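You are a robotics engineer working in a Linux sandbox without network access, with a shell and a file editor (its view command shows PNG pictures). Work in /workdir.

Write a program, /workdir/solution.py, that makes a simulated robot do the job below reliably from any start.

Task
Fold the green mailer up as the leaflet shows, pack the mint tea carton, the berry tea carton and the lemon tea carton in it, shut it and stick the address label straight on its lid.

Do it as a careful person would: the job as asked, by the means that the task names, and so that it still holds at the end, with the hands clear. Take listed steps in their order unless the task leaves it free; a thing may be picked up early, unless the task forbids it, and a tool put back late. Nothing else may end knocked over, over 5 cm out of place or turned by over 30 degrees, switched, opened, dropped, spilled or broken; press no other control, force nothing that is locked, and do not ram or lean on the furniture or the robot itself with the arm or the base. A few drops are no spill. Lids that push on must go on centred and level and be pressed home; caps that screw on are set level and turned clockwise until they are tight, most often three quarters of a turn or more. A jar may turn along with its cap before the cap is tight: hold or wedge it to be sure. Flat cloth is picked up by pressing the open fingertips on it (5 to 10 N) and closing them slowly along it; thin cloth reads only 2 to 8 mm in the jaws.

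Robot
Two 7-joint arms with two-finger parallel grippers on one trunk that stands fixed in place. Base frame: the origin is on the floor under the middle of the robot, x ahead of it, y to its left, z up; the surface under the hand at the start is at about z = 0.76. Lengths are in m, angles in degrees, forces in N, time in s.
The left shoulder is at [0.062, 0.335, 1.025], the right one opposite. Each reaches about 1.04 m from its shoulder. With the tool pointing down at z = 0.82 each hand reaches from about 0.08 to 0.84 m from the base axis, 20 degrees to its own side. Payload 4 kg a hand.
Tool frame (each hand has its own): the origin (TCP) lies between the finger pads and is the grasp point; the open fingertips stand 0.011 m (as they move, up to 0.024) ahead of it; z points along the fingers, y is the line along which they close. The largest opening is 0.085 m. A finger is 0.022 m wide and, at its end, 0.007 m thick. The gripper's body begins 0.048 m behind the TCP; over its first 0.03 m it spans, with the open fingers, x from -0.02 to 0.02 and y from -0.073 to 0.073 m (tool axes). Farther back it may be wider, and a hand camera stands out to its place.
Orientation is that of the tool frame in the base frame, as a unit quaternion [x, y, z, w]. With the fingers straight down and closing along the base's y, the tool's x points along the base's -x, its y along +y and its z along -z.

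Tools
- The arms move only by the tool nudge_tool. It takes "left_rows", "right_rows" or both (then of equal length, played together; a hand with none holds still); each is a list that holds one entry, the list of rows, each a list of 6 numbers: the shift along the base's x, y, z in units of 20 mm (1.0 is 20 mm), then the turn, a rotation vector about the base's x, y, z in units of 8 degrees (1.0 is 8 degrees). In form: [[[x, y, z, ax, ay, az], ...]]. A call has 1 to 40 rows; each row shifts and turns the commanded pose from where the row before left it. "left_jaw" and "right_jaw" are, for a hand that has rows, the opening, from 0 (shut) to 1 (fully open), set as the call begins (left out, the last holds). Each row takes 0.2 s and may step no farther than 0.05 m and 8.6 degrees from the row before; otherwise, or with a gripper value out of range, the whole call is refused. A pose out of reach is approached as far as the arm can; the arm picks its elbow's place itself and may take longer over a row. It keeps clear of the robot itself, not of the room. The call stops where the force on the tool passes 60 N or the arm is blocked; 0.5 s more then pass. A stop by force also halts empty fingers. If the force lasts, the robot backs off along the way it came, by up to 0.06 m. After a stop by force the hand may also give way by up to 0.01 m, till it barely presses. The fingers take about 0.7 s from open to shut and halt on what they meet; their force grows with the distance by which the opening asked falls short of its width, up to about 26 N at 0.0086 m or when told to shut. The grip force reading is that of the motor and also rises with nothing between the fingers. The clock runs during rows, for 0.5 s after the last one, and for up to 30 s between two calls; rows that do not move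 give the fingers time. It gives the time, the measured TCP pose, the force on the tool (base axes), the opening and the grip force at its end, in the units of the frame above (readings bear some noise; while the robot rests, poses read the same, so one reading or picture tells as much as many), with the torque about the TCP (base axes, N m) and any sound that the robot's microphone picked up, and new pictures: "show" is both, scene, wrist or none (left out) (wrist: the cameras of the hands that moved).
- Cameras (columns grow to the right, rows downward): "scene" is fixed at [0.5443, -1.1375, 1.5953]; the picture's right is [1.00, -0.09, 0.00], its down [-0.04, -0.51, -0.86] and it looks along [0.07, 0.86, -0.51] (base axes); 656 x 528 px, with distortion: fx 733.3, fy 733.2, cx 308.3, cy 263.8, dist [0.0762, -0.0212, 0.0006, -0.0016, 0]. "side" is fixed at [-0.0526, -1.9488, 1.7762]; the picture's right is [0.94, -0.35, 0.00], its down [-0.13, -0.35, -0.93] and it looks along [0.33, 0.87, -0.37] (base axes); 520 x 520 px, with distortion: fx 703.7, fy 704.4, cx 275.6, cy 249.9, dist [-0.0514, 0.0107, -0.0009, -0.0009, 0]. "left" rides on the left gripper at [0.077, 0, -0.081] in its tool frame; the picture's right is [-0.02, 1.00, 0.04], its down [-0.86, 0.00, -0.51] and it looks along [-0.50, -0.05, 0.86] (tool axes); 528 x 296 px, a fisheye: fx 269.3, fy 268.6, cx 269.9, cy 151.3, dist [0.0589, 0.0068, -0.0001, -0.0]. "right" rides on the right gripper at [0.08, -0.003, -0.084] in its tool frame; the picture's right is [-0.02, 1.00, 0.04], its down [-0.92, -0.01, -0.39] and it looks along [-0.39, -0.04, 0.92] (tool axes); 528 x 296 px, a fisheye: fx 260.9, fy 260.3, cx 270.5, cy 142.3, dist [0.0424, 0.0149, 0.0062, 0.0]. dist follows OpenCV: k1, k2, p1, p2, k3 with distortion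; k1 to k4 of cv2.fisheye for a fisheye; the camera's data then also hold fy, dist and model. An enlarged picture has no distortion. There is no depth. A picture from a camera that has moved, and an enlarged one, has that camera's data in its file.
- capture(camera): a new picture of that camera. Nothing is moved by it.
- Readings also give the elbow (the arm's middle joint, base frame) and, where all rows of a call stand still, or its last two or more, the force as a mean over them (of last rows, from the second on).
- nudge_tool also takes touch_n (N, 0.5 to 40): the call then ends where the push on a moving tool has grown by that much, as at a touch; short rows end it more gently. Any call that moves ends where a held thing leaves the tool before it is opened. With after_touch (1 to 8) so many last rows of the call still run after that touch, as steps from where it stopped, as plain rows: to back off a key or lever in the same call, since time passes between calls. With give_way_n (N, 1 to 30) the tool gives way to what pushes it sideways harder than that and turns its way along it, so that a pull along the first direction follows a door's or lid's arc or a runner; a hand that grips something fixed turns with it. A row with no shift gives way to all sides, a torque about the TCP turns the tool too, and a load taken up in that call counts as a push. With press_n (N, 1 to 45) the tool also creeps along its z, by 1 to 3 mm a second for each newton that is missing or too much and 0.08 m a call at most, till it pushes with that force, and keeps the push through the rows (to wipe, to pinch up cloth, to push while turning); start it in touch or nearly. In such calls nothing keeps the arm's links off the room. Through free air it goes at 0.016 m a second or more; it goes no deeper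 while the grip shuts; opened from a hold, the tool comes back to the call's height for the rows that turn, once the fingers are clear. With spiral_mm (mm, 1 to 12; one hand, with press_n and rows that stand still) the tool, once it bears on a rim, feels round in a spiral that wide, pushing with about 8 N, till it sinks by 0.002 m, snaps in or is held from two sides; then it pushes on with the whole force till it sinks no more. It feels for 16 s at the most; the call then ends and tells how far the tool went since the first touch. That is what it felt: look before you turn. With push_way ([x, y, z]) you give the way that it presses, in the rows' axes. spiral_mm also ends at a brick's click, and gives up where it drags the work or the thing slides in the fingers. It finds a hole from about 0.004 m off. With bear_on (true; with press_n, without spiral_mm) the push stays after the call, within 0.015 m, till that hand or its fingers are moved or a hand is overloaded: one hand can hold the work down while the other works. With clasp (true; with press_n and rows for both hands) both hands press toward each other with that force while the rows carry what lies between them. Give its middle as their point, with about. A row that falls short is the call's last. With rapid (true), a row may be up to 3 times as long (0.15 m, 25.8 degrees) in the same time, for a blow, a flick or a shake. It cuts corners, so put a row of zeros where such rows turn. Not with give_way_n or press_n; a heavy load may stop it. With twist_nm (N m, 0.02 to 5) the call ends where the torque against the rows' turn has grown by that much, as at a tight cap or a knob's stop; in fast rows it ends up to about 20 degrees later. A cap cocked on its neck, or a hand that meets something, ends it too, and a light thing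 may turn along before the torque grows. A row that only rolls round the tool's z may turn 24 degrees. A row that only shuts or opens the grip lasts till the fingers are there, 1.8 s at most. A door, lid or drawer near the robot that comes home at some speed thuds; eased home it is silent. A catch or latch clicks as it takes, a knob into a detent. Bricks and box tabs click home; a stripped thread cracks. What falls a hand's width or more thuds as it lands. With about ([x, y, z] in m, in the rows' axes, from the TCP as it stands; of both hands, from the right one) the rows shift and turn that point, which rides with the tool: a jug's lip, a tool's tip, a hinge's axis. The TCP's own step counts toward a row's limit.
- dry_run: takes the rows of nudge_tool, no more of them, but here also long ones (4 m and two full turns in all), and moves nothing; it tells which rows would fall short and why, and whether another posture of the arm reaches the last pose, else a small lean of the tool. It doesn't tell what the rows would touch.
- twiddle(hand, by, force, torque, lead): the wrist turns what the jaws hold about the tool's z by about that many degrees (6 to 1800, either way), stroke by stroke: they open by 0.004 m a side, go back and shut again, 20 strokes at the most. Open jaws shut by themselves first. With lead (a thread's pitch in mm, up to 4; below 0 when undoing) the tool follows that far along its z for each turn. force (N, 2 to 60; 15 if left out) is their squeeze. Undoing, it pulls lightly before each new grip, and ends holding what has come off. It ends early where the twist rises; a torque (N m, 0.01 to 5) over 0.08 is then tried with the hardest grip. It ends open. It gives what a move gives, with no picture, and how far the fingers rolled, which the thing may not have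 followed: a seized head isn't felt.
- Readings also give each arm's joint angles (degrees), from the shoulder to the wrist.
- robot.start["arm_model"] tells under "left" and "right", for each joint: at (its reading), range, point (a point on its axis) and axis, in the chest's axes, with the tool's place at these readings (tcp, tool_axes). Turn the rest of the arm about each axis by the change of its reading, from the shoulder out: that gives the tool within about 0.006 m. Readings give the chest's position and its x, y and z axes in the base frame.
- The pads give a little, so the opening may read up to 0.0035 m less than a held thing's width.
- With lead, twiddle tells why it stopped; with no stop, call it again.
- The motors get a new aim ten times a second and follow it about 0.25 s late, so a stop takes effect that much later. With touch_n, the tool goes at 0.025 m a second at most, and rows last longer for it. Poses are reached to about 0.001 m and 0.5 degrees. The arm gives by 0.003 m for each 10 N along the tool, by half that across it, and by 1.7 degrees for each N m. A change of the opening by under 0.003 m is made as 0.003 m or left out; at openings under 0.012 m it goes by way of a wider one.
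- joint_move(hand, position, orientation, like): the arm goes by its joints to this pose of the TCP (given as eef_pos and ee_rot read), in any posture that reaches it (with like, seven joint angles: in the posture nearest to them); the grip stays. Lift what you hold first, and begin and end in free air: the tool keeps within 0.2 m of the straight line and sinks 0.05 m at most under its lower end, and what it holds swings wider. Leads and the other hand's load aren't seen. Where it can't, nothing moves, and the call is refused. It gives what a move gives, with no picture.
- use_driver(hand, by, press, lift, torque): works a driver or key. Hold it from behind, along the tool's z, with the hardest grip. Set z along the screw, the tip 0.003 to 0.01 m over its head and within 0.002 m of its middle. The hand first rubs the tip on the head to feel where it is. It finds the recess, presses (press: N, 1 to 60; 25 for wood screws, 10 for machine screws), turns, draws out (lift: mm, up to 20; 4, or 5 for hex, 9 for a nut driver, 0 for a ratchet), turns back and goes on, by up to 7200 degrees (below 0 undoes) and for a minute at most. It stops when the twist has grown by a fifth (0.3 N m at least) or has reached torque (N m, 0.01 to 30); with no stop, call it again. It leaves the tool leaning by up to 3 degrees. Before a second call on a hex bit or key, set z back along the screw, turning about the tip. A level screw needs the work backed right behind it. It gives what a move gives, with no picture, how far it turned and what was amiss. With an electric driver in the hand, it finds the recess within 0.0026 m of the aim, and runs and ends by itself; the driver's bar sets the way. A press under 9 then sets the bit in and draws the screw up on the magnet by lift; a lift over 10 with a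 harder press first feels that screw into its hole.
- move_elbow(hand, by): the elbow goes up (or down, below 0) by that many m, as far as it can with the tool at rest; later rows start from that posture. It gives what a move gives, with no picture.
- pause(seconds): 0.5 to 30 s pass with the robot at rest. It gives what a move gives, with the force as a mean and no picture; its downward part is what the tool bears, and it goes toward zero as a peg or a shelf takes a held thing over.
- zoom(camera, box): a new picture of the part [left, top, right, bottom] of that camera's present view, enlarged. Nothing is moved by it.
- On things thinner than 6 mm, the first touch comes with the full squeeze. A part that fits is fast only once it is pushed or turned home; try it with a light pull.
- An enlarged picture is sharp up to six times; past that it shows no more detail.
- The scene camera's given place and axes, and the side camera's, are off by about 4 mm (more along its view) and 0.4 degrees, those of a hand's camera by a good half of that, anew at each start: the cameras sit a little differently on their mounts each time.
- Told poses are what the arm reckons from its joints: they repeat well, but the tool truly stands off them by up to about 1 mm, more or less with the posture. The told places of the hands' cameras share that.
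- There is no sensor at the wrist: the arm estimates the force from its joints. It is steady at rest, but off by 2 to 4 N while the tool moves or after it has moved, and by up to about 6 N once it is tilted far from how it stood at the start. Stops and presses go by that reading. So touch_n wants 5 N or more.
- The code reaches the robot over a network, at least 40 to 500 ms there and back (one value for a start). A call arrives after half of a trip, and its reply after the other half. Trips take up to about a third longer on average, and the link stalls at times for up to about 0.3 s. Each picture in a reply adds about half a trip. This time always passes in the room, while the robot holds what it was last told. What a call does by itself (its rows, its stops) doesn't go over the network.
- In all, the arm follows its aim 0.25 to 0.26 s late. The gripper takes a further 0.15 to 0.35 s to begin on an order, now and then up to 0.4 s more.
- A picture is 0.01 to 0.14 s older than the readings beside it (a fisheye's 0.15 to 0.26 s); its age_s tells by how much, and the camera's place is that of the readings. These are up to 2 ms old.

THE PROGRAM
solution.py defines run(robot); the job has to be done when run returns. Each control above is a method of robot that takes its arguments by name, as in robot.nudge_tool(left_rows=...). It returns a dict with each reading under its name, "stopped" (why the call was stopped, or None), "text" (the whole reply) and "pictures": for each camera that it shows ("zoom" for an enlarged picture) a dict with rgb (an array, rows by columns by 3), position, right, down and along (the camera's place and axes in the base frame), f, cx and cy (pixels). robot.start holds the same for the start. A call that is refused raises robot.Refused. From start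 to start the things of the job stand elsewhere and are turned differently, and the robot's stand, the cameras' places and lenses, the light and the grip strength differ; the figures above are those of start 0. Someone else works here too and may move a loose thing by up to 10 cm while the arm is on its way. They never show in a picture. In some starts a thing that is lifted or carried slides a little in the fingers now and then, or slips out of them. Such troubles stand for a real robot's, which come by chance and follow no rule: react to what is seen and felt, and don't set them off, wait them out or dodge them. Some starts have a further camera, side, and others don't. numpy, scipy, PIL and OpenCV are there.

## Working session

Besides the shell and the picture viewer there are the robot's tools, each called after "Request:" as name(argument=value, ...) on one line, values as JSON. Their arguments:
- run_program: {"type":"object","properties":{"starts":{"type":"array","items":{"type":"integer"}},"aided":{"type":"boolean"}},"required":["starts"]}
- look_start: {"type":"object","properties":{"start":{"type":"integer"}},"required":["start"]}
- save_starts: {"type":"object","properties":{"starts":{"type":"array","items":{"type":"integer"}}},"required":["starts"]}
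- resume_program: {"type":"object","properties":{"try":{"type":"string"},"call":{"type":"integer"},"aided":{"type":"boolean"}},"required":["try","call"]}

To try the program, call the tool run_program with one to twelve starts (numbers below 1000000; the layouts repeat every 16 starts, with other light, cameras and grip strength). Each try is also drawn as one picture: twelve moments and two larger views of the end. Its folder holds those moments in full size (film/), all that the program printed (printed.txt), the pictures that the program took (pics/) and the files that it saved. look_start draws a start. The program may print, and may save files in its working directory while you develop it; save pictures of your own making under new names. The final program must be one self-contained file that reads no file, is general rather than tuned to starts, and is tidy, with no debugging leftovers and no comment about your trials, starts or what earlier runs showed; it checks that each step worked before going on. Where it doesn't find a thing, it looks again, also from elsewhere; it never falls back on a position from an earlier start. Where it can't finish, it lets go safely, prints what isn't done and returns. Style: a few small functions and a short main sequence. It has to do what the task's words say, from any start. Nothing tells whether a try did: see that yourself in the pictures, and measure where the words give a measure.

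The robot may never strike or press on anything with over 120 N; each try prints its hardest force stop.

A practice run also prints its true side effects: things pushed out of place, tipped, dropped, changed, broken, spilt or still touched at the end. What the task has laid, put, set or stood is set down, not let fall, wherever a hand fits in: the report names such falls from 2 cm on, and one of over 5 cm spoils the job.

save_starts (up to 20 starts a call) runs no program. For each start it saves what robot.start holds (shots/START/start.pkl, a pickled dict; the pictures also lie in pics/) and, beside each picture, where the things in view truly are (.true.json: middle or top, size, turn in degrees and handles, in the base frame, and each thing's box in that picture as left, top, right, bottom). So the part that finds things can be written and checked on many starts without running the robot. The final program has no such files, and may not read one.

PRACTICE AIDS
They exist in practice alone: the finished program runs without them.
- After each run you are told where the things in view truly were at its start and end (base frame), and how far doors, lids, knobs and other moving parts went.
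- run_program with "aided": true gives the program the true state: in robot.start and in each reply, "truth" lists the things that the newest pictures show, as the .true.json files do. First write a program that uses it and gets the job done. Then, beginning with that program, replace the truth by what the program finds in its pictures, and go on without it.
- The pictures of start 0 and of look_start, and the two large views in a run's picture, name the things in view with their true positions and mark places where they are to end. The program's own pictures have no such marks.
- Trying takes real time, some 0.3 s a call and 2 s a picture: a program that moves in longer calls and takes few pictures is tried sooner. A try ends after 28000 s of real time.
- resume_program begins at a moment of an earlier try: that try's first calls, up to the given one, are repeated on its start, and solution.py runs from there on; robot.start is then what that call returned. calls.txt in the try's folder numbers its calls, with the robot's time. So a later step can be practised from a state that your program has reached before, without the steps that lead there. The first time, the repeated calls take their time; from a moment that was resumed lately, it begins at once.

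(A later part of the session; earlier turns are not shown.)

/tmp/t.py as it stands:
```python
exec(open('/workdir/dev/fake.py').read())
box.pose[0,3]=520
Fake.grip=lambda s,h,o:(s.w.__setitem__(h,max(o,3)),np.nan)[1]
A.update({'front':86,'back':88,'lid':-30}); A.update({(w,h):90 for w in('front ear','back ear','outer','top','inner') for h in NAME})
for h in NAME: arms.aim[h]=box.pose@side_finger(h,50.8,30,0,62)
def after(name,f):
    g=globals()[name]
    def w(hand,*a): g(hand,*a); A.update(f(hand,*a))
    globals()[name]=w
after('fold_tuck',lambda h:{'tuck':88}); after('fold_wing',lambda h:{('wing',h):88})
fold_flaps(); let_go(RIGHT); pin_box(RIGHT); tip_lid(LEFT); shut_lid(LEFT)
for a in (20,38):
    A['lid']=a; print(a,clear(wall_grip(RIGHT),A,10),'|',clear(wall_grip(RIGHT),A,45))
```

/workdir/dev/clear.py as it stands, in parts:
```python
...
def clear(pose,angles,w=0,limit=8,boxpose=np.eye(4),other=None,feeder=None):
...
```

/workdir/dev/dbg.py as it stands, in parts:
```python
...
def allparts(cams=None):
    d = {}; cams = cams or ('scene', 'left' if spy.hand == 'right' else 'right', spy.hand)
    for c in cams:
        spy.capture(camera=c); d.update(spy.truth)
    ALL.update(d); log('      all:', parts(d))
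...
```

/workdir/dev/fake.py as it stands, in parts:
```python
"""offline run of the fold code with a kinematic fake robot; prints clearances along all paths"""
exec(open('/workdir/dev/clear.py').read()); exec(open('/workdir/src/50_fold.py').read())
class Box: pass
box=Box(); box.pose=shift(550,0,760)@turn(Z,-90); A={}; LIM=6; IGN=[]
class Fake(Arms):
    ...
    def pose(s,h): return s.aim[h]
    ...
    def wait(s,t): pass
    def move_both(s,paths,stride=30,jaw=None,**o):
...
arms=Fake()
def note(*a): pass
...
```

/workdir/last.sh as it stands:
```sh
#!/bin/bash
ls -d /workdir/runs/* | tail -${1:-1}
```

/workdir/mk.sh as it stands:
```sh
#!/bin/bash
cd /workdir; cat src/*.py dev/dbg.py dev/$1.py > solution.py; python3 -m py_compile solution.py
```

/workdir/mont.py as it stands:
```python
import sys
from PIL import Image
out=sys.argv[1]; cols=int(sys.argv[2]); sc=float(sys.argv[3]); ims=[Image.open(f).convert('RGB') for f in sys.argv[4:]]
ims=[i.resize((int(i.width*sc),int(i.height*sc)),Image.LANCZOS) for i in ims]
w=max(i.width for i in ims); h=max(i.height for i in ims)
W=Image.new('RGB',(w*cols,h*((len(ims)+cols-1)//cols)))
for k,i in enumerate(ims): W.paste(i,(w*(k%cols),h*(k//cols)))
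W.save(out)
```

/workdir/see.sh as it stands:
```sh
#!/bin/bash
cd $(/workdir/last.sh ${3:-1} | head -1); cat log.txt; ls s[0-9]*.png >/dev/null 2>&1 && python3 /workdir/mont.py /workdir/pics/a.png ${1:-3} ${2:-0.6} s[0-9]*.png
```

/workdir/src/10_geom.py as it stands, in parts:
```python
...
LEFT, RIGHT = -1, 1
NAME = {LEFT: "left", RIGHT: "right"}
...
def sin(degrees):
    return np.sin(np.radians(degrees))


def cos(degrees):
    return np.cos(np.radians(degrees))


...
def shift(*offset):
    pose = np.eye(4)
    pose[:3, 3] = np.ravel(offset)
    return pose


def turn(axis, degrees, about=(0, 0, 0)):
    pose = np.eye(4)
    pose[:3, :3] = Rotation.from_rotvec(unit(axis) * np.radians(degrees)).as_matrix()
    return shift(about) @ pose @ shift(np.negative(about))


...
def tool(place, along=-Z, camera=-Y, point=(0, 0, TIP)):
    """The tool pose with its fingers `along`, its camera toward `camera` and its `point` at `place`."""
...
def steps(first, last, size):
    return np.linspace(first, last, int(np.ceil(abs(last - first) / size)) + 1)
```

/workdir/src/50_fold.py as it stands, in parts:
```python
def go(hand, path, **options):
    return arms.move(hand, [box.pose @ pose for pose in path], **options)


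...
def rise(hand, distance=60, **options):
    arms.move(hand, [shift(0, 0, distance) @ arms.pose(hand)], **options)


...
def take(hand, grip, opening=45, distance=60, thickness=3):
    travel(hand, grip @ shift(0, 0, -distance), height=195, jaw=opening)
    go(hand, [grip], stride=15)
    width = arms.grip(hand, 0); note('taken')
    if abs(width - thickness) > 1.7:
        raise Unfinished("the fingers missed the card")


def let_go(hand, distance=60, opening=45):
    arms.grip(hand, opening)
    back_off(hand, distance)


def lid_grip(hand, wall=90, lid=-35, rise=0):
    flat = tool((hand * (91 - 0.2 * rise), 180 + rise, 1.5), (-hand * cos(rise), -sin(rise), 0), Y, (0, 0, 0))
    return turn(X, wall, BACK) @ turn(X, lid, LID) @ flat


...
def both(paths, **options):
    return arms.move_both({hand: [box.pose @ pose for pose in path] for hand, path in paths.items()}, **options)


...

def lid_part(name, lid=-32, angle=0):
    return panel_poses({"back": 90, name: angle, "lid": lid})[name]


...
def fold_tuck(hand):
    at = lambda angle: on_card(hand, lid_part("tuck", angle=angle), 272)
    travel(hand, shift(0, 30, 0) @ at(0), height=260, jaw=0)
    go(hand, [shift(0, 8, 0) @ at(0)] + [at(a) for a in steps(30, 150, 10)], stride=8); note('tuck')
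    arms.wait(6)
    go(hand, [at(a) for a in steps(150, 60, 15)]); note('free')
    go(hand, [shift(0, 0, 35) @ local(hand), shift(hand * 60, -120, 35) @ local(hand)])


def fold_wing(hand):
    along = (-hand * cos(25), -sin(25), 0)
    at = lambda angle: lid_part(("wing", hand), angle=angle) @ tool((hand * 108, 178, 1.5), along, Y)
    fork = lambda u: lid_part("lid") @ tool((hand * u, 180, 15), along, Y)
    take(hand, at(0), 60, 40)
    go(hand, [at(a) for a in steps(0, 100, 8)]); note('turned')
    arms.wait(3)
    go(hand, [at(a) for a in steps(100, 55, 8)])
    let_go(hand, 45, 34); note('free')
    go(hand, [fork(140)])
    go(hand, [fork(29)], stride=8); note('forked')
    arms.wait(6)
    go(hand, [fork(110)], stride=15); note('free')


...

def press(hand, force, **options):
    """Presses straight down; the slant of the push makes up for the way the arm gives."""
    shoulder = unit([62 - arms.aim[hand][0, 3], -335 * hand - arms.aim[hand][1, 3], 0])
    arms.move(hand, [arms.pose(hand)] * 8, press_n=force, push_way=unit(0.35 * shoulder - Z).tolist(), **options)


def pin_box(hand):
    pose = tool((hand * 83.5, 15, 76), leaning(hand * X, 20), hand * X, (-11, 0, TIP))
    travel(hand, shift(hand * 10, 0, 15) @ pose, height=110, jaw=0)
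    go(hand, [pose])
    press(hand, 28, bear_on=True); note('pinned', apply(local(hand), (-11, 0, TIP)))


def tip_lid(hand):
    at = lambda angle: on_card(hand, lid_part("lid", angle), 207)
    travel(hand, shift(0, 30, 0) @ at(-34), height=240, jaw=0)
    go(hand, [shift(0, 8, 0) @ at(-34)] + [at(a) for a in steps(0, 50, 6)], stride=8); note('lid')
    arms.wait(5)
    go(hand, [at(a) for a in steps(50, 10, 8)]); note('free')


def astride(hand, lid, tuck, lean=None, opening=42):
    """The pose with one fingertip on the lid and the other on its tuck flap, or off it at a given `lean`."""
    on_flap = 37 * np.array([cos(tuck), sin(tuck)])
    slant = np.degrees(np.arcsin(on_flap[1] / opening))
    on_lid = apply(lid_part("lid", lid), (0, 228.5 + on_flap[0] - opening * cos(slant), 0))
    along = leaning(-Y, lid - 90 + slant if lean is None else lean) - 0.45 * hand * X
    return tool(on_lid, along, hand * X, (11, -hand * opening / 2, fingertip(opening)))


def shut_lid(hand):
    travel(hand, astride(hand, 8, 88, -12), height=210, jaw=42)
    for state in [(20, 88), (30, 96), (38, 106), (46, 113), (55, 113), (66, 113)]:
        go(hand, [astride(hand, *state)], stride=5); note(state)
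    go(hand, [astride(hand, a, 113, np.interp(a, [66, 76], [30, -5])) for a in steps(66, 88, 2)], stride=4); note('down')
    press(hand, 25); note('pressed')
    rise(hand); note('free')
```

```bash
cd /workdir && ./see.sh 1 1 | sed -E 's/ [LR]o=(89|90|91)//g; s/ [LR](i=9.|t=8.)//g' | tail -n +11
```

```text
#200 579s down l F(0,0,5) e(-1,1,1) w42.4 box(0,2,2,0,t0) F=89 lid=86 Rw=89 tuck=94
#201 582s pressed l F(6,4,24) e(0,0,0) w44.5 box(0,2,2,0,t0) F=89 lid=92 Rw=89 tuck=90
#202 583s free l F(-0,-0,-2) e(-5,-8,-17) w42.0 box(0,2,2,0,t0) F=89 lid=76 Rw=89 tuck=101
#205 592s pressed l F(2,1,20) e(0,0,0) w0.0 box(0,1,2,0,t0) F=89 lid=92 Rw=89 tuck=89
#206 601s held l F(2,0,20) e(0,0,0) w0.0 box(0,1,2,0,t0) F=89 lid=92 Rw=89 tuck=89
#208 608s free l F(-1,0,-3) e(-3,-3,-12) w0.0 box(0,1,2,0,t0) F=89 lid=82 Rw=89 tuck=97
      all: B=91 F=89 Lw=89 lid=82 Rw=89 tuck=97
#214 616s pressed l F(2,0,42) e(0,0,0) w0.0 box(0,1,2,0,t0) B=91 F=89 Lw=89 lid=92 Rw=89 tuck=89
#215 642s held l F(2,0,42) e(-0,0,0) w0.0 box(0,1,2,0,t0) B=91 F=89 Lw=89 lid=92 Rw=89 tuck=89
#217 650s free l F(-0,1,0) e(-6,-8,-26) w0.0 box(0,1,2,0,t0) B=91 F=89 Lw=89 lid=85 Rw=89 tuck=95
      all: B=91 F=89 Lw=89 lid=85 Rw=89 tuck=95
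      all: F=89 Lw=89 lid=78 Rw=89 tuck=100
```

```bash
cd /workdir
python3 - <<'E'
s=open('src/50_fold.py').read()
i=s.index("def fold_wing("); j=s.index("def press(")
s=s[:i]+'''def wing_grip(hand, lid, angle):
    return lid_part(("wing", hand), lid, angle) @ tool((hand * 116.6, 188, 1.5), (-hand * sin(33), -cos(33), 0), Y)


def fold_flaps():
    take(LEFT, lid_grip(LEFT, 90, -32, 20), 70, 70)
    fold_flaps2()


def fold_flaps2():
    let_go(RIGHT, 80)
    fold_tuck(RIGHT)
    take(RIGHT, wing_grip(RIGHT, -32, 0), distance=40)
    let_go(LEFT, 80)
    take(LEFT, wing_grip(LEFT, -32, 0), distance=40)
    for states in (np.linspace((-32, 0), (0, 91), 12), np.linspace((0, 91), (44, 91), 8)):
        both({hand: [wing_grip(hand, *state) for state in states] for hand in NAME}); note('wings')
    arms.wait(6)
    arms.move_both({hand: [arms.aim[hand]] * 5 for hand in NAME}, jaw=18, loaded=True); note('open')
    arms.move_both({hand: [arms.aim[hand] @ shift(0, 0, -45), shift(0, -hand * 90, 30) @ arms.aim[hand] @ shift(0, 0, -45)] for hand in NAME}); note('free')


'''+s[j:]
i=s.index("def tip_lid("); j=s.index("def astride(")
s=s[:i]+s[j:]
s=s.replace("steps(30, 150, 10)], stride=8); note('tuck')","steps(30, 104, 10)], stride=8); note('tuck')").replace("steps(150, 60, 15)]); note('free')","steps(104, 35, 15)]); note('free')")
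s=s.replace("lean=None, opening=42","lean=None, opening=50").replace("astride(hand, 8, 88, -12), height=210, jaw=42","astride(hand, 12, 55, -15), height=210, jaw=50")
s=s.replace("[(20, 88), (30, 96), (38, 106), (46, 113), (55, 113), (66, 113)]","[(28, 58), (40, 65), (44, 85), (46, 100), (48, 111), (56, 112), (66, 112)]")
s=s.replace("    press(hand, 25); note('pressed')\n    rise(hand)","    press(hand, 20, bear_on=True); note('pressed')\n    arms.wait(6)\n    rise(hand, 90)")
open('src/50_fold.py','w').write(s)
E
cat > dev/x2.py <<'E'
N0 = 137
LIMIT = 20
def main():
    z = box.pose[2, 3]; box.pose = shift(520, 0, z) @ turn(Z, -90); note('start')
    fold_flaps2()
    pin_box(RIGHT)
    shut_lid(LEFT)
    rise(RIGHT, 150); note('free')
    for i in range(3): arms.wait(20); allparts()
E
./mk.sh x2
sed -i "s/^after('fold_tuck.*/after('fold_tuck',lambda h:{'tuck':59})/; s/^fold_flaps(); let_go.*/let_go(LEFT,80); fold_flaps(); A.update({'lid':35,('wing',1):88,('wing',-1):88}); pin_box(RIGHT); shut_lid(LEFT)/" /tmp/t.py; sed -i '/^for a in (20,38)/,$d' /tmp/t.py
cat >> /tmp/t.py <<'E'
for l,a in ((-16,45),(0,91),(44,91)):
    A.update({'lid':l,('wing',1):a,('wing',-1):a}); print(l,clear(wing_grip(1,l,a),A,18,12,other=(wing_grip(-1,l,a),18)))
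E
python3 /tmp/t.py | cut -c1-220
```

```text
l take:65 fold_flaps:253 {'L wing': '2(palm)[-64.  91. 129.]'}
r fold_tuck:242 w:8 {'tuck': '-18(pad)[ 25. 144. 198.]'}
r fold_tuck:244 w:8 {'tuck': '5(pad)[ 25. 120. 204.]'}
r travel:8 take:64 {'j6': '1(j116)[138. 107. 178.]', 'reach': '7(d728)[138. 107. 178.]'}
r take:65 fold_flaps2:260 {'reach': '17(d718)[133. 102. 147.]', 'j6': '8(j109)[133. 102. 147.]'}
l travel:8 take:64 {'j6': '1(j116)[-138.  107.  178.]', 'reach': '7(d728)[-138.  107.  178.]'}
l take:65 fold_flaps2:262 {'reach': '17(d718)[-133.  102.  147.]', 'j6': '8(j109)[-133.  102.  147.]'}
l fold_flaps2:264 fold_flaps:254 {'L wing': '-18(pad)[-117.   89.  125.]', 'j6': '16(j101)[-117.   89.  125.]'}
r fold_flaps2:264 fold_flaps:254 {'R wing': '-18(pad)[117.  89. 125.]', 'j6': '16(j101)[117.  89. 125.]'}
l fold_flaps2:267 fold_flaps:254 {'reach': '-49(d196)[-165.  -64.  129.]'}
r fold_flaps2:267 fold_flaps:254 {'reach': '-49(d196)[165. -64. 129.]'}
r travel:8 pin_box:278 {'reach': '-52(d193)[162. -59. 126.]'}
r pin_box:279 {'R outer': '4(pad)[94. 15. 72.]', 'R top': '3(pad)[94. 15. 72.]', 'R wing': '4(pad)[94. 15. 72.]'}
r press:273 pin_box:280 {'R outer': '4(pad)[94. 15. 72.]', 'R top': '3(pad)[94. 15. 72.]', 'R wing': '4(pad)[94. 15. 72.]'}
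l travel:8 shut_lid:293 {'reach': '-59(d186)[-165.  -64.  183.]'}
l shut_lid:295 {'lid': '6(pad)[ 11.  -8. 159.]'}
l shut_lid:295 {'lid': '-21(pad)[ 11. -17. 146.]', 'tuck': '-30(pad)[ 11. -10. 152.]'}
l shut_lid:295 {'lid': '-28(finger)[ 11. -23. 126.]', 'tuck': '-17(pad)[ 11. -22. 134.]'}
l shut_lid:295 {'lid': '-38(finger)[ 11. -17. 117.]', 'tuck': '-21(knuckle)[ 11. -17. 117.]'}
l shut_lid:295 {'lid': '-48(finger)[ 11. -12. 110.]', 'tuck': '-31(knuckle)[ 11. -12. 110.]'}
l shut_lid:295 {'lid': '-47(finger)[ 11. -13. 105.]', 'tuck': '-31(palm)[ 11. -17. 100.]'}
l shut_lid:295 {'lid': '-25(knuckle)[ 11. -21.  87.]', 'tuck': '-31(palm)[ 11. -17.  94.]'}
l shut_lid:296 {'front': '3(finger)[ 11. -19.  83.]', 'lid': '-52(knuckle)[ 11. -26.  81.]', 'tuck': '-32(palm)[ 11. -19.  83.]'}
l press:273 shut_lid:297 {'lid': '-52(knuckle)[ 11. -26.  77.]', 'tuck': '-32(palm)[ 11. -26.  77.]'}
l rise:20 shut_lid:299 {'lid': '-46(knuckle)[ 11. -26.  88.]', 'tuck': '-32(knuckle)[ 11. -26.  88.]'}
-16 R wing:4(pad)
0 R wing:7(pad), OTHER:6(knuckle)
44 R outer:9(pad), R top:7(pad), R inner:9(pad), R wing:7(pad), OTHER:6(knuckle), tuck:11(link)
```

```bash
cd /workdir && python3 - <<'E'
s=open('src/50_fold.py').read()
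s=s.replace("def lid_part(name, lid=-32,","def lid_part(name, lid=-8,")
s=s.replace("    let_go(RIGHT, 80)\n    fold_tuck","    let_go(RIGHT, 80)\n    go(LEFT, [lid_grip(LEFT, 90, a, 20) for a in steps(-32, -8, 6)]); note('lid')\n    fold_tuck")
s=s.replace("wing_grip(RIGHT, -32, 0)","wing_grip(RIGHT, -8, 0)").replace("wing_grip(LEFT, -32, 0)","wing_grip(LEFT, -8, 0)").replace("np.linspace((-32, 0), (0, 91), 12)","np.linspace((-8, 0), (0, 91), 12)")
s=s.replace("shift(0, -hand * 90, 30) @ arms.aim","shift(0, -hand * 10, 60) @ arms.aim").replace("astride(hand, 12, 55, -15)","astride(hand, 15, 48, -22)").replace("[(28, 58), (40, 65)","[(28, 52), (40, 62)")
open('src/50_fold.py','w').write(s)
E
./mk.sh x2; python3 /tmp/t.py | grep -oE "^[lr] [a-z_0-9]+:[0-9]+ [a-z_0-9]+:[0-9]+|'(reach|j6|OTHER)': '[^']*'" | grep -B1 -E "reach|j6|OTHER" | grep -v "^--"
```

```text
l fold_flaps2:268 fold_flaps:254
'reach': '19(d264)[-85. -64. 159.]'
r fold_flaps2:268 fold_flaps:254
'reach': '19(d264)[ 85. -64. 159.]'
r travel:8 pin_box:279
'reach': '13(d258)[ 88. -54. 149.]'
l travel:8 shut_lid:294
'reach': '17(d262)[-85. -64. 182.]'
```

Request:
resume_program(try="026_start4", call=137, aided=true)

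```text
start 4: the program ran to its end; ended at 467 s after 27 calls; force stops 0; side effects: none; picture: runs/033_start4/film.png
truly, at the start (base frame, m): green mailer middle [0.508, -0.015, 0.769], turned -87.0 degrees; mint tea carton middle [0.686, 0.309, 0.784], turned -83.0 degrees; green mailer inside top [0.512, -0.014, 0.77], turned -87.0 degrees; berry tea carton middle [0.533, 0.317, 0.784], turned 121.0 degrees; lemon tea carton middle [0.619, 0.327, 0.784], turned 86.0 degrees; address label middle [0.482, -0.356, 0.843], turned -75.0 degrees; green mailer right front ear middle [0.427, -0.127, 0.769], turned to -0.0 degrees (shut 90.0, open 0.0); green mailer right outer wall middle [0.514, -0.137, 0.769], turned to -0.0 degrees (shut 90.0, open 0.0); green mailer right wall top middle [0.516, -0.174, 0.769], turned to 0.0 degrees (shut 90.0, open 0.0); green mailer left inner wall middle [0.499, 0.182, 0.769], turned to 0.0 degrees (shut 90.0, open 0.0); green mailer front wall middle [0.421, -0.019, 0.769], turned to 0.0 degrees (shut 90.0, open 0.0); green mailer right inner wall middle [0.517, -0.211, 0.769], turned to 0.0 degrees (shut 90.0, open 0.0); green mailer left wall top middle [0.501, 0.145, 0.769], turned to 0.0 degrees (shut 90.0, open 0.0); tea carton board middle [0.606, 0.322, 0.771], turned 88.0 degrees; green mailer right back ear middle [0.6, -0.119, 0.769], turned to 0.0 degrees (shut 90.0, open 0.0); green mailer left outer wall middle [0.503, 0.108, 0.769], turned to -0.0 degrees (shut 90.0, open 0.0)
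truly, at the end (base frame, m): green mailer middle [0.523, 0.001, 0.769], turned -90.0 degrees; mint tea carton middle [0.686, 0.309, 0.784], turned -83.0 degrees; green mailer inside top [0.527, 0.001, 0.77], turned -90.0 degrees; berry tea carton middle [0.533, 0.317, 0.784], turned 121.0 degrees; lemon tea carton middle [0.619, 0.327, 0.784], turned 86.0 degrees; address label middle [0.482, -0.356, 0.843], turned -75.0 degrees; green mailer right wall top middle [0.524, -0.085, 0.837], turned to 82.1 degrees (shut 90.0, open 0.0); green mailer right front ear middle [0.494, -0.085, 0.802], turned to 89.5 degrees (shut 90.0, open 0.0); green mailer left wall top middle [0.523, 0.086, 0.837], turned to 83.5 degrees (shut 90.0, open 0.0); green mailer right lid wing middle [0.545, -0.092, 0.882], turned to 52.4 degrees (shut 90.0, open 0.0); green mailer right inner wall middle [0.524, -0.081, 0.804], turned to 97.3 degrees (shut 90.0, open 0.0); green mailer left front ear middle [0.492, 0.085, 0.802], turned to 89.5 degrees (shut 90.0, open 0.0); green mailer right outer wall middle [0.524, -0.088, 0.803], turned to 89.6 degrees (shut 90.0, open 0.0); green mailer left lid wing middle [0.543, 0.093, 0.882], turned to 52.8 degrees (shut 90.0, open 0.0); green mailer left inner wall middle [0.523, 0.082, 0.804], turned to 95.9 degrees (shut 90.0, open 0.0); green mailer left outer wall middle [0.523, 0.089, 0.803], turned to 89.6 degrees (shut 90.0, open 0.0)
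truly, parts that move: green mailer right front ear turns from 90 (shut) to 0 (open) degrees: -0 at the start, -0 to 90 on the way, 89.5 at the end; green mailer right outer wall turns from 90 (shut) to 0 (open) degrees: -0 at the start, -0 to 90.3 on the way, 89.6 at the end; green mailer right wall top turns from 90 (shut) to 0 (open) degrees: 0 at the start, 0 to 94.9 on the way, 82.1 at the end; green mailer left inner wall turns from 90 (shut) to 0 (open) degrees: 0 at the start, 0 to 106.7 on the way, 95.9 at the end; green mailer front wall turns from 90 (shut) to 0 (open) degrees: 0 at the start, 0 to 89.5 on the way, 89.5 at the end; green mailer right inner wall turns from 90 (shut) to 0 (open) degrees: 0 at the start, 0 to 109.4 on the way, 97.3 at the end; green mailer left wall top turns from 90 (shut) to 0 (open) degrees: 0 at the start, 0 to 98.1 on the way, 83.5 at the end; green mailer right back ear turns from 90 (shut) to 0 (open) degrees: 0 at the start, 0 to 90 on the way, 89.5 at the end
```

```bash
cd /workdir && ./see.sh 1 1 | sed -E 's/ [LR]o=(89|90|91)//g; s/ [LR](i=9.|t=8.)//g'
```

```text
#137 400s start r F(-2,-1,-1) e(0,0,0) w9.2 box(-3,1,2,0,t0) B=89 F=89 lid=-31
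#140 406s lid l F(2,-1,-2) e(-0,1,-0) w3.2 box(-2,1,2,0,t0) lid=-9
#142 413s tuck r F(-3,4,2) e(-0,-0,2) w0.0 box(-3,-3,2,-2,t0) B=91 Lw=2 lid=-9 tuck=106
#144 422s free r F(-3,2,-2) e(0,0,-2) w0.0 box(-2,1,2,0,t0) B=91 lid=-9 tuck=62
#148 432s taken r F(-4,2,-0) e(0,-1,-0) w2.9 box(-2,0,2,0,t0) B=91 lid=-9 tuck=62
#153 442s taken l F(-0,-1,-1) e(-1,1,1) w2.9 box(-2,0,2,0,t0) lid=-9 tuck=62
#154 447s wings r F(-2,0,1) e(1,-0,1) w3.2 box(1,1,2,1,t0) Lw=90 Rw=91 tuck=62
#155 453s wings r F(-2,1,-0) e(-1,1,-1) w3.2 box(-1,3,2,0,t0) Lw=91 Rw=91 tuck=62
#157 462s open r F(-3,1,0) e(-1,1,-1) w17.9 box(-1,3,2,0,t0) F=90 Lw=53 Rw=52
   ! 158 nudge_tool ['right hand out of reach, approached as far as the arm can: row 1 (row 1: joint 6, 7 at its end (1 is at the shoulder); short by 0.022 m and 0.0 degree']
<run_path>.Unfinished: a hand could not reach its place ['run572', 'main586', 'fold_flaps2462', 'move_both127']
      all: Lw=53 Rw=52
```

```bash
cd /workdir && python3 - <<'E'
import pickle,numpy as np
s=pickle.load(open('shots/4/start.pkl','rb'))
m=s['arm_model']
for h in ('left','right'):
    print(h, {k:v for k,v in m[h].items() if k!='joints'} if isinstance(m[h],dict) else '')
    for j in (m[h]['joints'] if isinstance(m[h],dict) else m[h]): print('  ',j)
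print([k for k in s.keys()])
E
```

```text
left {'at': [-20.84, 20.23, -41.85, 86.36, 13.69, 78.49, 158.28], 'range': [[-175.0, 175.0], [-126.0, 126.0], [-175.0, 175.0], [2.0, 145.0], [-175.0, 175.0], [-117.0, 117.0], [-175.0, 175.0]], 'point': [[0.06, 0.33, -0.1284], [0.0581, 0.335, 0.0], [0.1238, 0.3669, 0.1974], [0.1897, 0.3869, 0.3963], [0.3772, 0.3047, 0.3566], [0.4735, 0.2657, 0.3357], [0.4738, 0.2656, 0.1682]], 'axis': [[0.0, 0.0, -1.0], [-0.3557, 0.9346, 0.0], [0.3231, 0.123, 0.9383], [0.3201, 0.9189, -0.2306], [0.9093, -0.3663, -0.1975], [0.374, 0.9274, 0.0014], [0.0025, 0.0005, -1.0]], 'slides': [False, False, False, False, False, False, False], 'tcp': [0.4742, 0.2657, 0.0262], 'tool_axes': [[-1.0, 0.0043, -0.0025], [0.0042, 1.0, 0.0005], [0.0025, 0.0005, -1.0]]}Traceback (most recent call last):
  File "<stdin>", line 6, in <module>
KeyError: 'joints'
```

```bash
cd /workdir && ls && cat mk.sh see.sh last.sh && wc -l src/*.py dev/*.py
```

```text
__pycache__
dev
last.sh
mk.sh
mont.py
pics
runs
see.sh
shots
show_true.py
solution.py
src
start0
#!/bin/bash
cd /workdir; cat src/*.py dev/dbg.py dev/$1.py > solution.py; python3 -m py_compile solution.py
#!/bin/bash
cd $(/workdir/last.sh ${3:-1} | head -1); cat log.txt; ls s[0-9]*.png >/dev/null 2>&1 && python3 /workdir/mont.py /workdir/pics/a.png ${1:-3} ${2:-0.6} s[0-9]*.png
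#!/bin/bash
ls -d /workdir/runs/* | tail -${1:-1}
   61 src/10_geom.py
   92 src/20_arms.py
   41 src/30_model.py
  300 src/50_fold.py
   67 dev/base.py
   34 dev/cam.py
   50 dev/clear.py
   87 dev/dbg.py
   25 dev/e1.py
   33 dev/e2.py
   35 dev/e3.py
   18 dev/e4.py
   34 dev/fake.py
   23 dev/lay.py
   11 dev/x1.py
    9 dev/x2.py
  920 total
```

```bash
cd /workdir && cat src/10_geom.py src/20_arms.py src/30_model.py
```

```text
import cv2
import numpy as np
from scipy.spatial.transform import Rotation

LEFT, RIGHT = -1, 1
NAME = {LEFT: "left", RIGHT: "right"}
X, Y, Z = np.eye(3)
TIP = 24.0


def sin(degrees):
    return np.sin(np.radians(degrees))


def cos(degrees):
    return np.cos(np.radians(degrees))


def unit(vector):
    return np.asarray(vector, float) / np.linalg.norm(vector)


def shift(*offset):
    pose = np.eye(4)
    pose[:3, 3] = np.ravel(offset)
    return pose


def turn(axis, degrees, about=(0, 0, 0)):
    pose = np.eye(4)
    pose[:3, :3] = Rotation.from_rotvec(unit(axis) * np.radians(degrees)).as_matrix()
    return shift(about) @ pose @ shift(np.negative(about))


def apply(pose, points):
    return np.asarray(points, float) @ pose[:3, :3].T + pose[:3, 3]


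def tool(place, along=-Z, camera=-Y, point=(0, 0, TIP)):
    """The tool pose with its fingers `along`, its camera toward `camera` and its `point` at `place`."""
    z = unit(along)
    x = unit(camera - z * np.dot(camera, z))
    pose = np.eye(4)
    pose[:3, :3] = np.column_stack([x, np.cross(z, x), z])
    return shift(place) @ pose @ shift(np.negative(point))


def fingertip(opening):
    """How far the fingertips stand ahead of the TCP."""
    return np.interp(opening, [0, 30, 51, 70, 85], [24, 23.5, 21, 16, 11])


def leaning(toward, degrees):
    """The direction of the fingers of a hand that leans `toward` a level direction."""
    return -unit(toward) * sin(degrees) - Z * cos(degrees)


def steps(first, last, size):
    return np.linspace(first, last, int(np.ceil(abs(last - first) / size)) + 1)




class Unfinished(Exception):
    """A step that could not be done."""


DOWN = Rotation.from_matrix(tool((0, 0, 0), camera=X)[:3, :3])


def lean_and_heading(pose, hand):
    """Splits a tool's turn into its lean and the heading of its camera, taken within the range of the wrist."""
    axis = np.cross(-Z, pose[:3, 2])
    lean = axis / (np.linalg.norm(axis) + 1e-9) * np.arccos(np.clip(-pose[2, 2], -1, 1))
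    x, y, _ = Rotation.from_rotvec(-lean).apply(pose[:3, 0])
    middle = 35 * hand
    return np.r_[lean, np.radians((np.degrees(np.arctan2(y, x)) - middle + 180) % 360 - 180 + middle)]


class Arms:
    """Both arms, moved along lists of tool poses."""

    def __init__(self, robot):
        self.robot = robot
        self.reading = robot.start
        self.aim = {hand: self.pose(hand) for hand in NAME}

    def pose(self, hand):
        pose = shift(np.multiply(self.reading[NAME[hand] + "_eef_pos"], 1000))
        pose[:3, :3] = Rotation.from_quat(self.reading[NAME[hand] + "_ee_rot"]).as_matrix()
        return pose

    def force(self, hand):
        return np.array(self.reading[NAME[hand] + "_contact_force"])

    def opening(self, hand):
        return self.reading[NAME[hand] + "_gripper_width"] * 1000

    def rows(self, paths, stride):
        rows, here = {hand: [] for hand in paths}, dict(self.aim)
        for index in range(max(map(len, paths.values()))):
            legs = {}
            for hand, path in paths.items():
                goal = path[min(index, len(path) - 1)]
                spin = Rotation.from_matrix(goal[:3, :3] @ here[hand][:3, :3].T).as_rotvec(degrees=True)
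                legs[hand] = np.r_[(goal[:3, 3] - here[hand][:3, 3]) / 20, spin / 8]
                here[hand] = goal
            length = max(max(np.linalg.norm(leg[:3]) * 20 / stride, np.linalg.norm(leg[3:])) for leg in legs.values())
            count = max(1, int(np.ceil(length - 1e-6)))
            for hand, leg in legs.items():
                rows[hand] += [(leg / count).tolist()] * count
        return rows

    def move_both(self, paths, stride=30, jaw=None, loaded=False, **options):
        """Follows the paths together; returns why the motion stopped early, or None.

        The rows start from the measured pose, or from the last aim where the hand is `loaded` on purpose."""
        if not loaded:
            self.aim.update({hand: self.pose(hand) for hand in paths})
        rows = self.rows(paths, stride)
        for first in range(0, len(next(iter(rows.values()))), 40):
            orders = {NAME[hand] + "_rows": [rows[hand][first:first + 40]] for hand in rows}
            if jaw is not None and first == 0:
                orders.update({NAME[hand] + "_jaw": float(min(jaw / 85, 1)) for hand in rows})
            self.reading = self.robot.nudge_tool(**orders, **options)
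            if "out of reach" in self.reading["text"]:
                raise Unfinished("a hand could not reach its place")
            if self.reading["stopped"]:
                break
        lost = self.reading["stopped"] or "press_n" in options
        self.aim.update({hand: self.pose(hand) if lost else path[-1] for hand, path in paths.items()})
        return self.reading["stopped"]

    def move(self, hand, path, **options):
        return self.move_both({hand: list(path)}, **options)

    def route(self, hand, goal, height):
        """The way to a pose: up to `height`, across while the wrist turns within its range, and down."""
        start = self.pose(hand)
        ends = np.array([np.r_[lean_and_heading(pose, hand), pose[:2, 3], max(pose[2, 3], height)] for pose in (start, goal)])
        count = max(np.linalg.norm(np.diff(ends[:, :4], axis=0)) / 0.13, np.linalg.norm(np.diff(ends[:, 4:], axis=0)) / 30)
        path = []
        for state in np.linspace(*ends, int(count) + 2):
            path.append(shift(state[4:]))
            path[-1][:3, :3] = (Rotation.from_rotvec(state[:3]) * Rotation.from_rotvec(state[3] * Z) * DOWN).as_matrix()
        return path + [goal]

    def grip(self, hand, opening):
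        self.move(hand, [self.aim[hand]], jaw=opening, loaded=True)
        return self.opening(hand)

    def wait(self, seconds):
        self.reading = self.robot.pause(seconds=seconds)


FRONT, BACK, LID, TUCK = (np.array([0, v, 1.5]) for v in (-54, 54, 122, 226.7))


def mirrored(half):
    return half + [(-u, v) for u, v in half[::-1]]


def blank():
    """The mailer's panels as they lie flat: name -> (parent, point on the crease, its axis, outline)."""
    panels = {
        "base": (None, None, None, mirrored([(88.2, -54), (88.2, 54)])),
        "front": ("base", FRONT, -X, mirrored([(0, -111.5), (7, -114.5), (10, -121.5), (86.3, -121.5), (86.3, -54)])),
        "back": ("base", BACK, X, mirrored([(86.3, 54), (86.3, 122)])),
        "lid": ("back", LID, X, mirrored([(78, 122), (78, 226.7)])),
        "tuck": ("lid", TUCK, X, mirrored([(72.7, 226.7), (72.7, 268), (69.8, 279), (61.7, 287), (50.7, 290)])),
    }
    sides = {
        "front ear": ("front", 84.8, [(84.8, -57), (135, -57), (135, -104.5), (110, -118), (84.8, -120)]),
        "back ear": ("back", 84.8, [(84.8, 57), (135, 57), (135, 104.5), (110, 118), (84.8, 120)]),
        "outer": ("base", 88.2, [(88.2, -55.5), (156.3, -55.5), (156.3, 55.5), (88.2, 55.5)]),
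        "top": ("outer", 156.3, [(156.3, -52), (163, -52), (163, 52), (156.3, 52)]),
        "inner": ("top", 163, [(163, -51.5), (229, -48.3), (229, 48.3), (163, 51.5)]),
        "wing": ("lid", 76.6, [(76.6, 125), (95, 130), (108, 137), (120, 148), (136, 169), (136, 199.5), (76.6, 221)]),
    }
    for side in NAME:
        for name, (parent, crease, outline) in sides.items():
            parent = parent if parent in panels else (parent, side)
            panels[name, side] = (parent, (side * crease, 0, 1.5), -side * Y, [(side * u, v) for u, v in outline])
    return panels


PANELS = blank()


def panel_poses(angles):
    poses = {}
    for name, (parent, crease, axis, _) in PANELS.items():
        poses[name] = poses[parent] @ turn(axis, angles.get(name, 0), crease) if parent else np.eye(4)
    return poses
```

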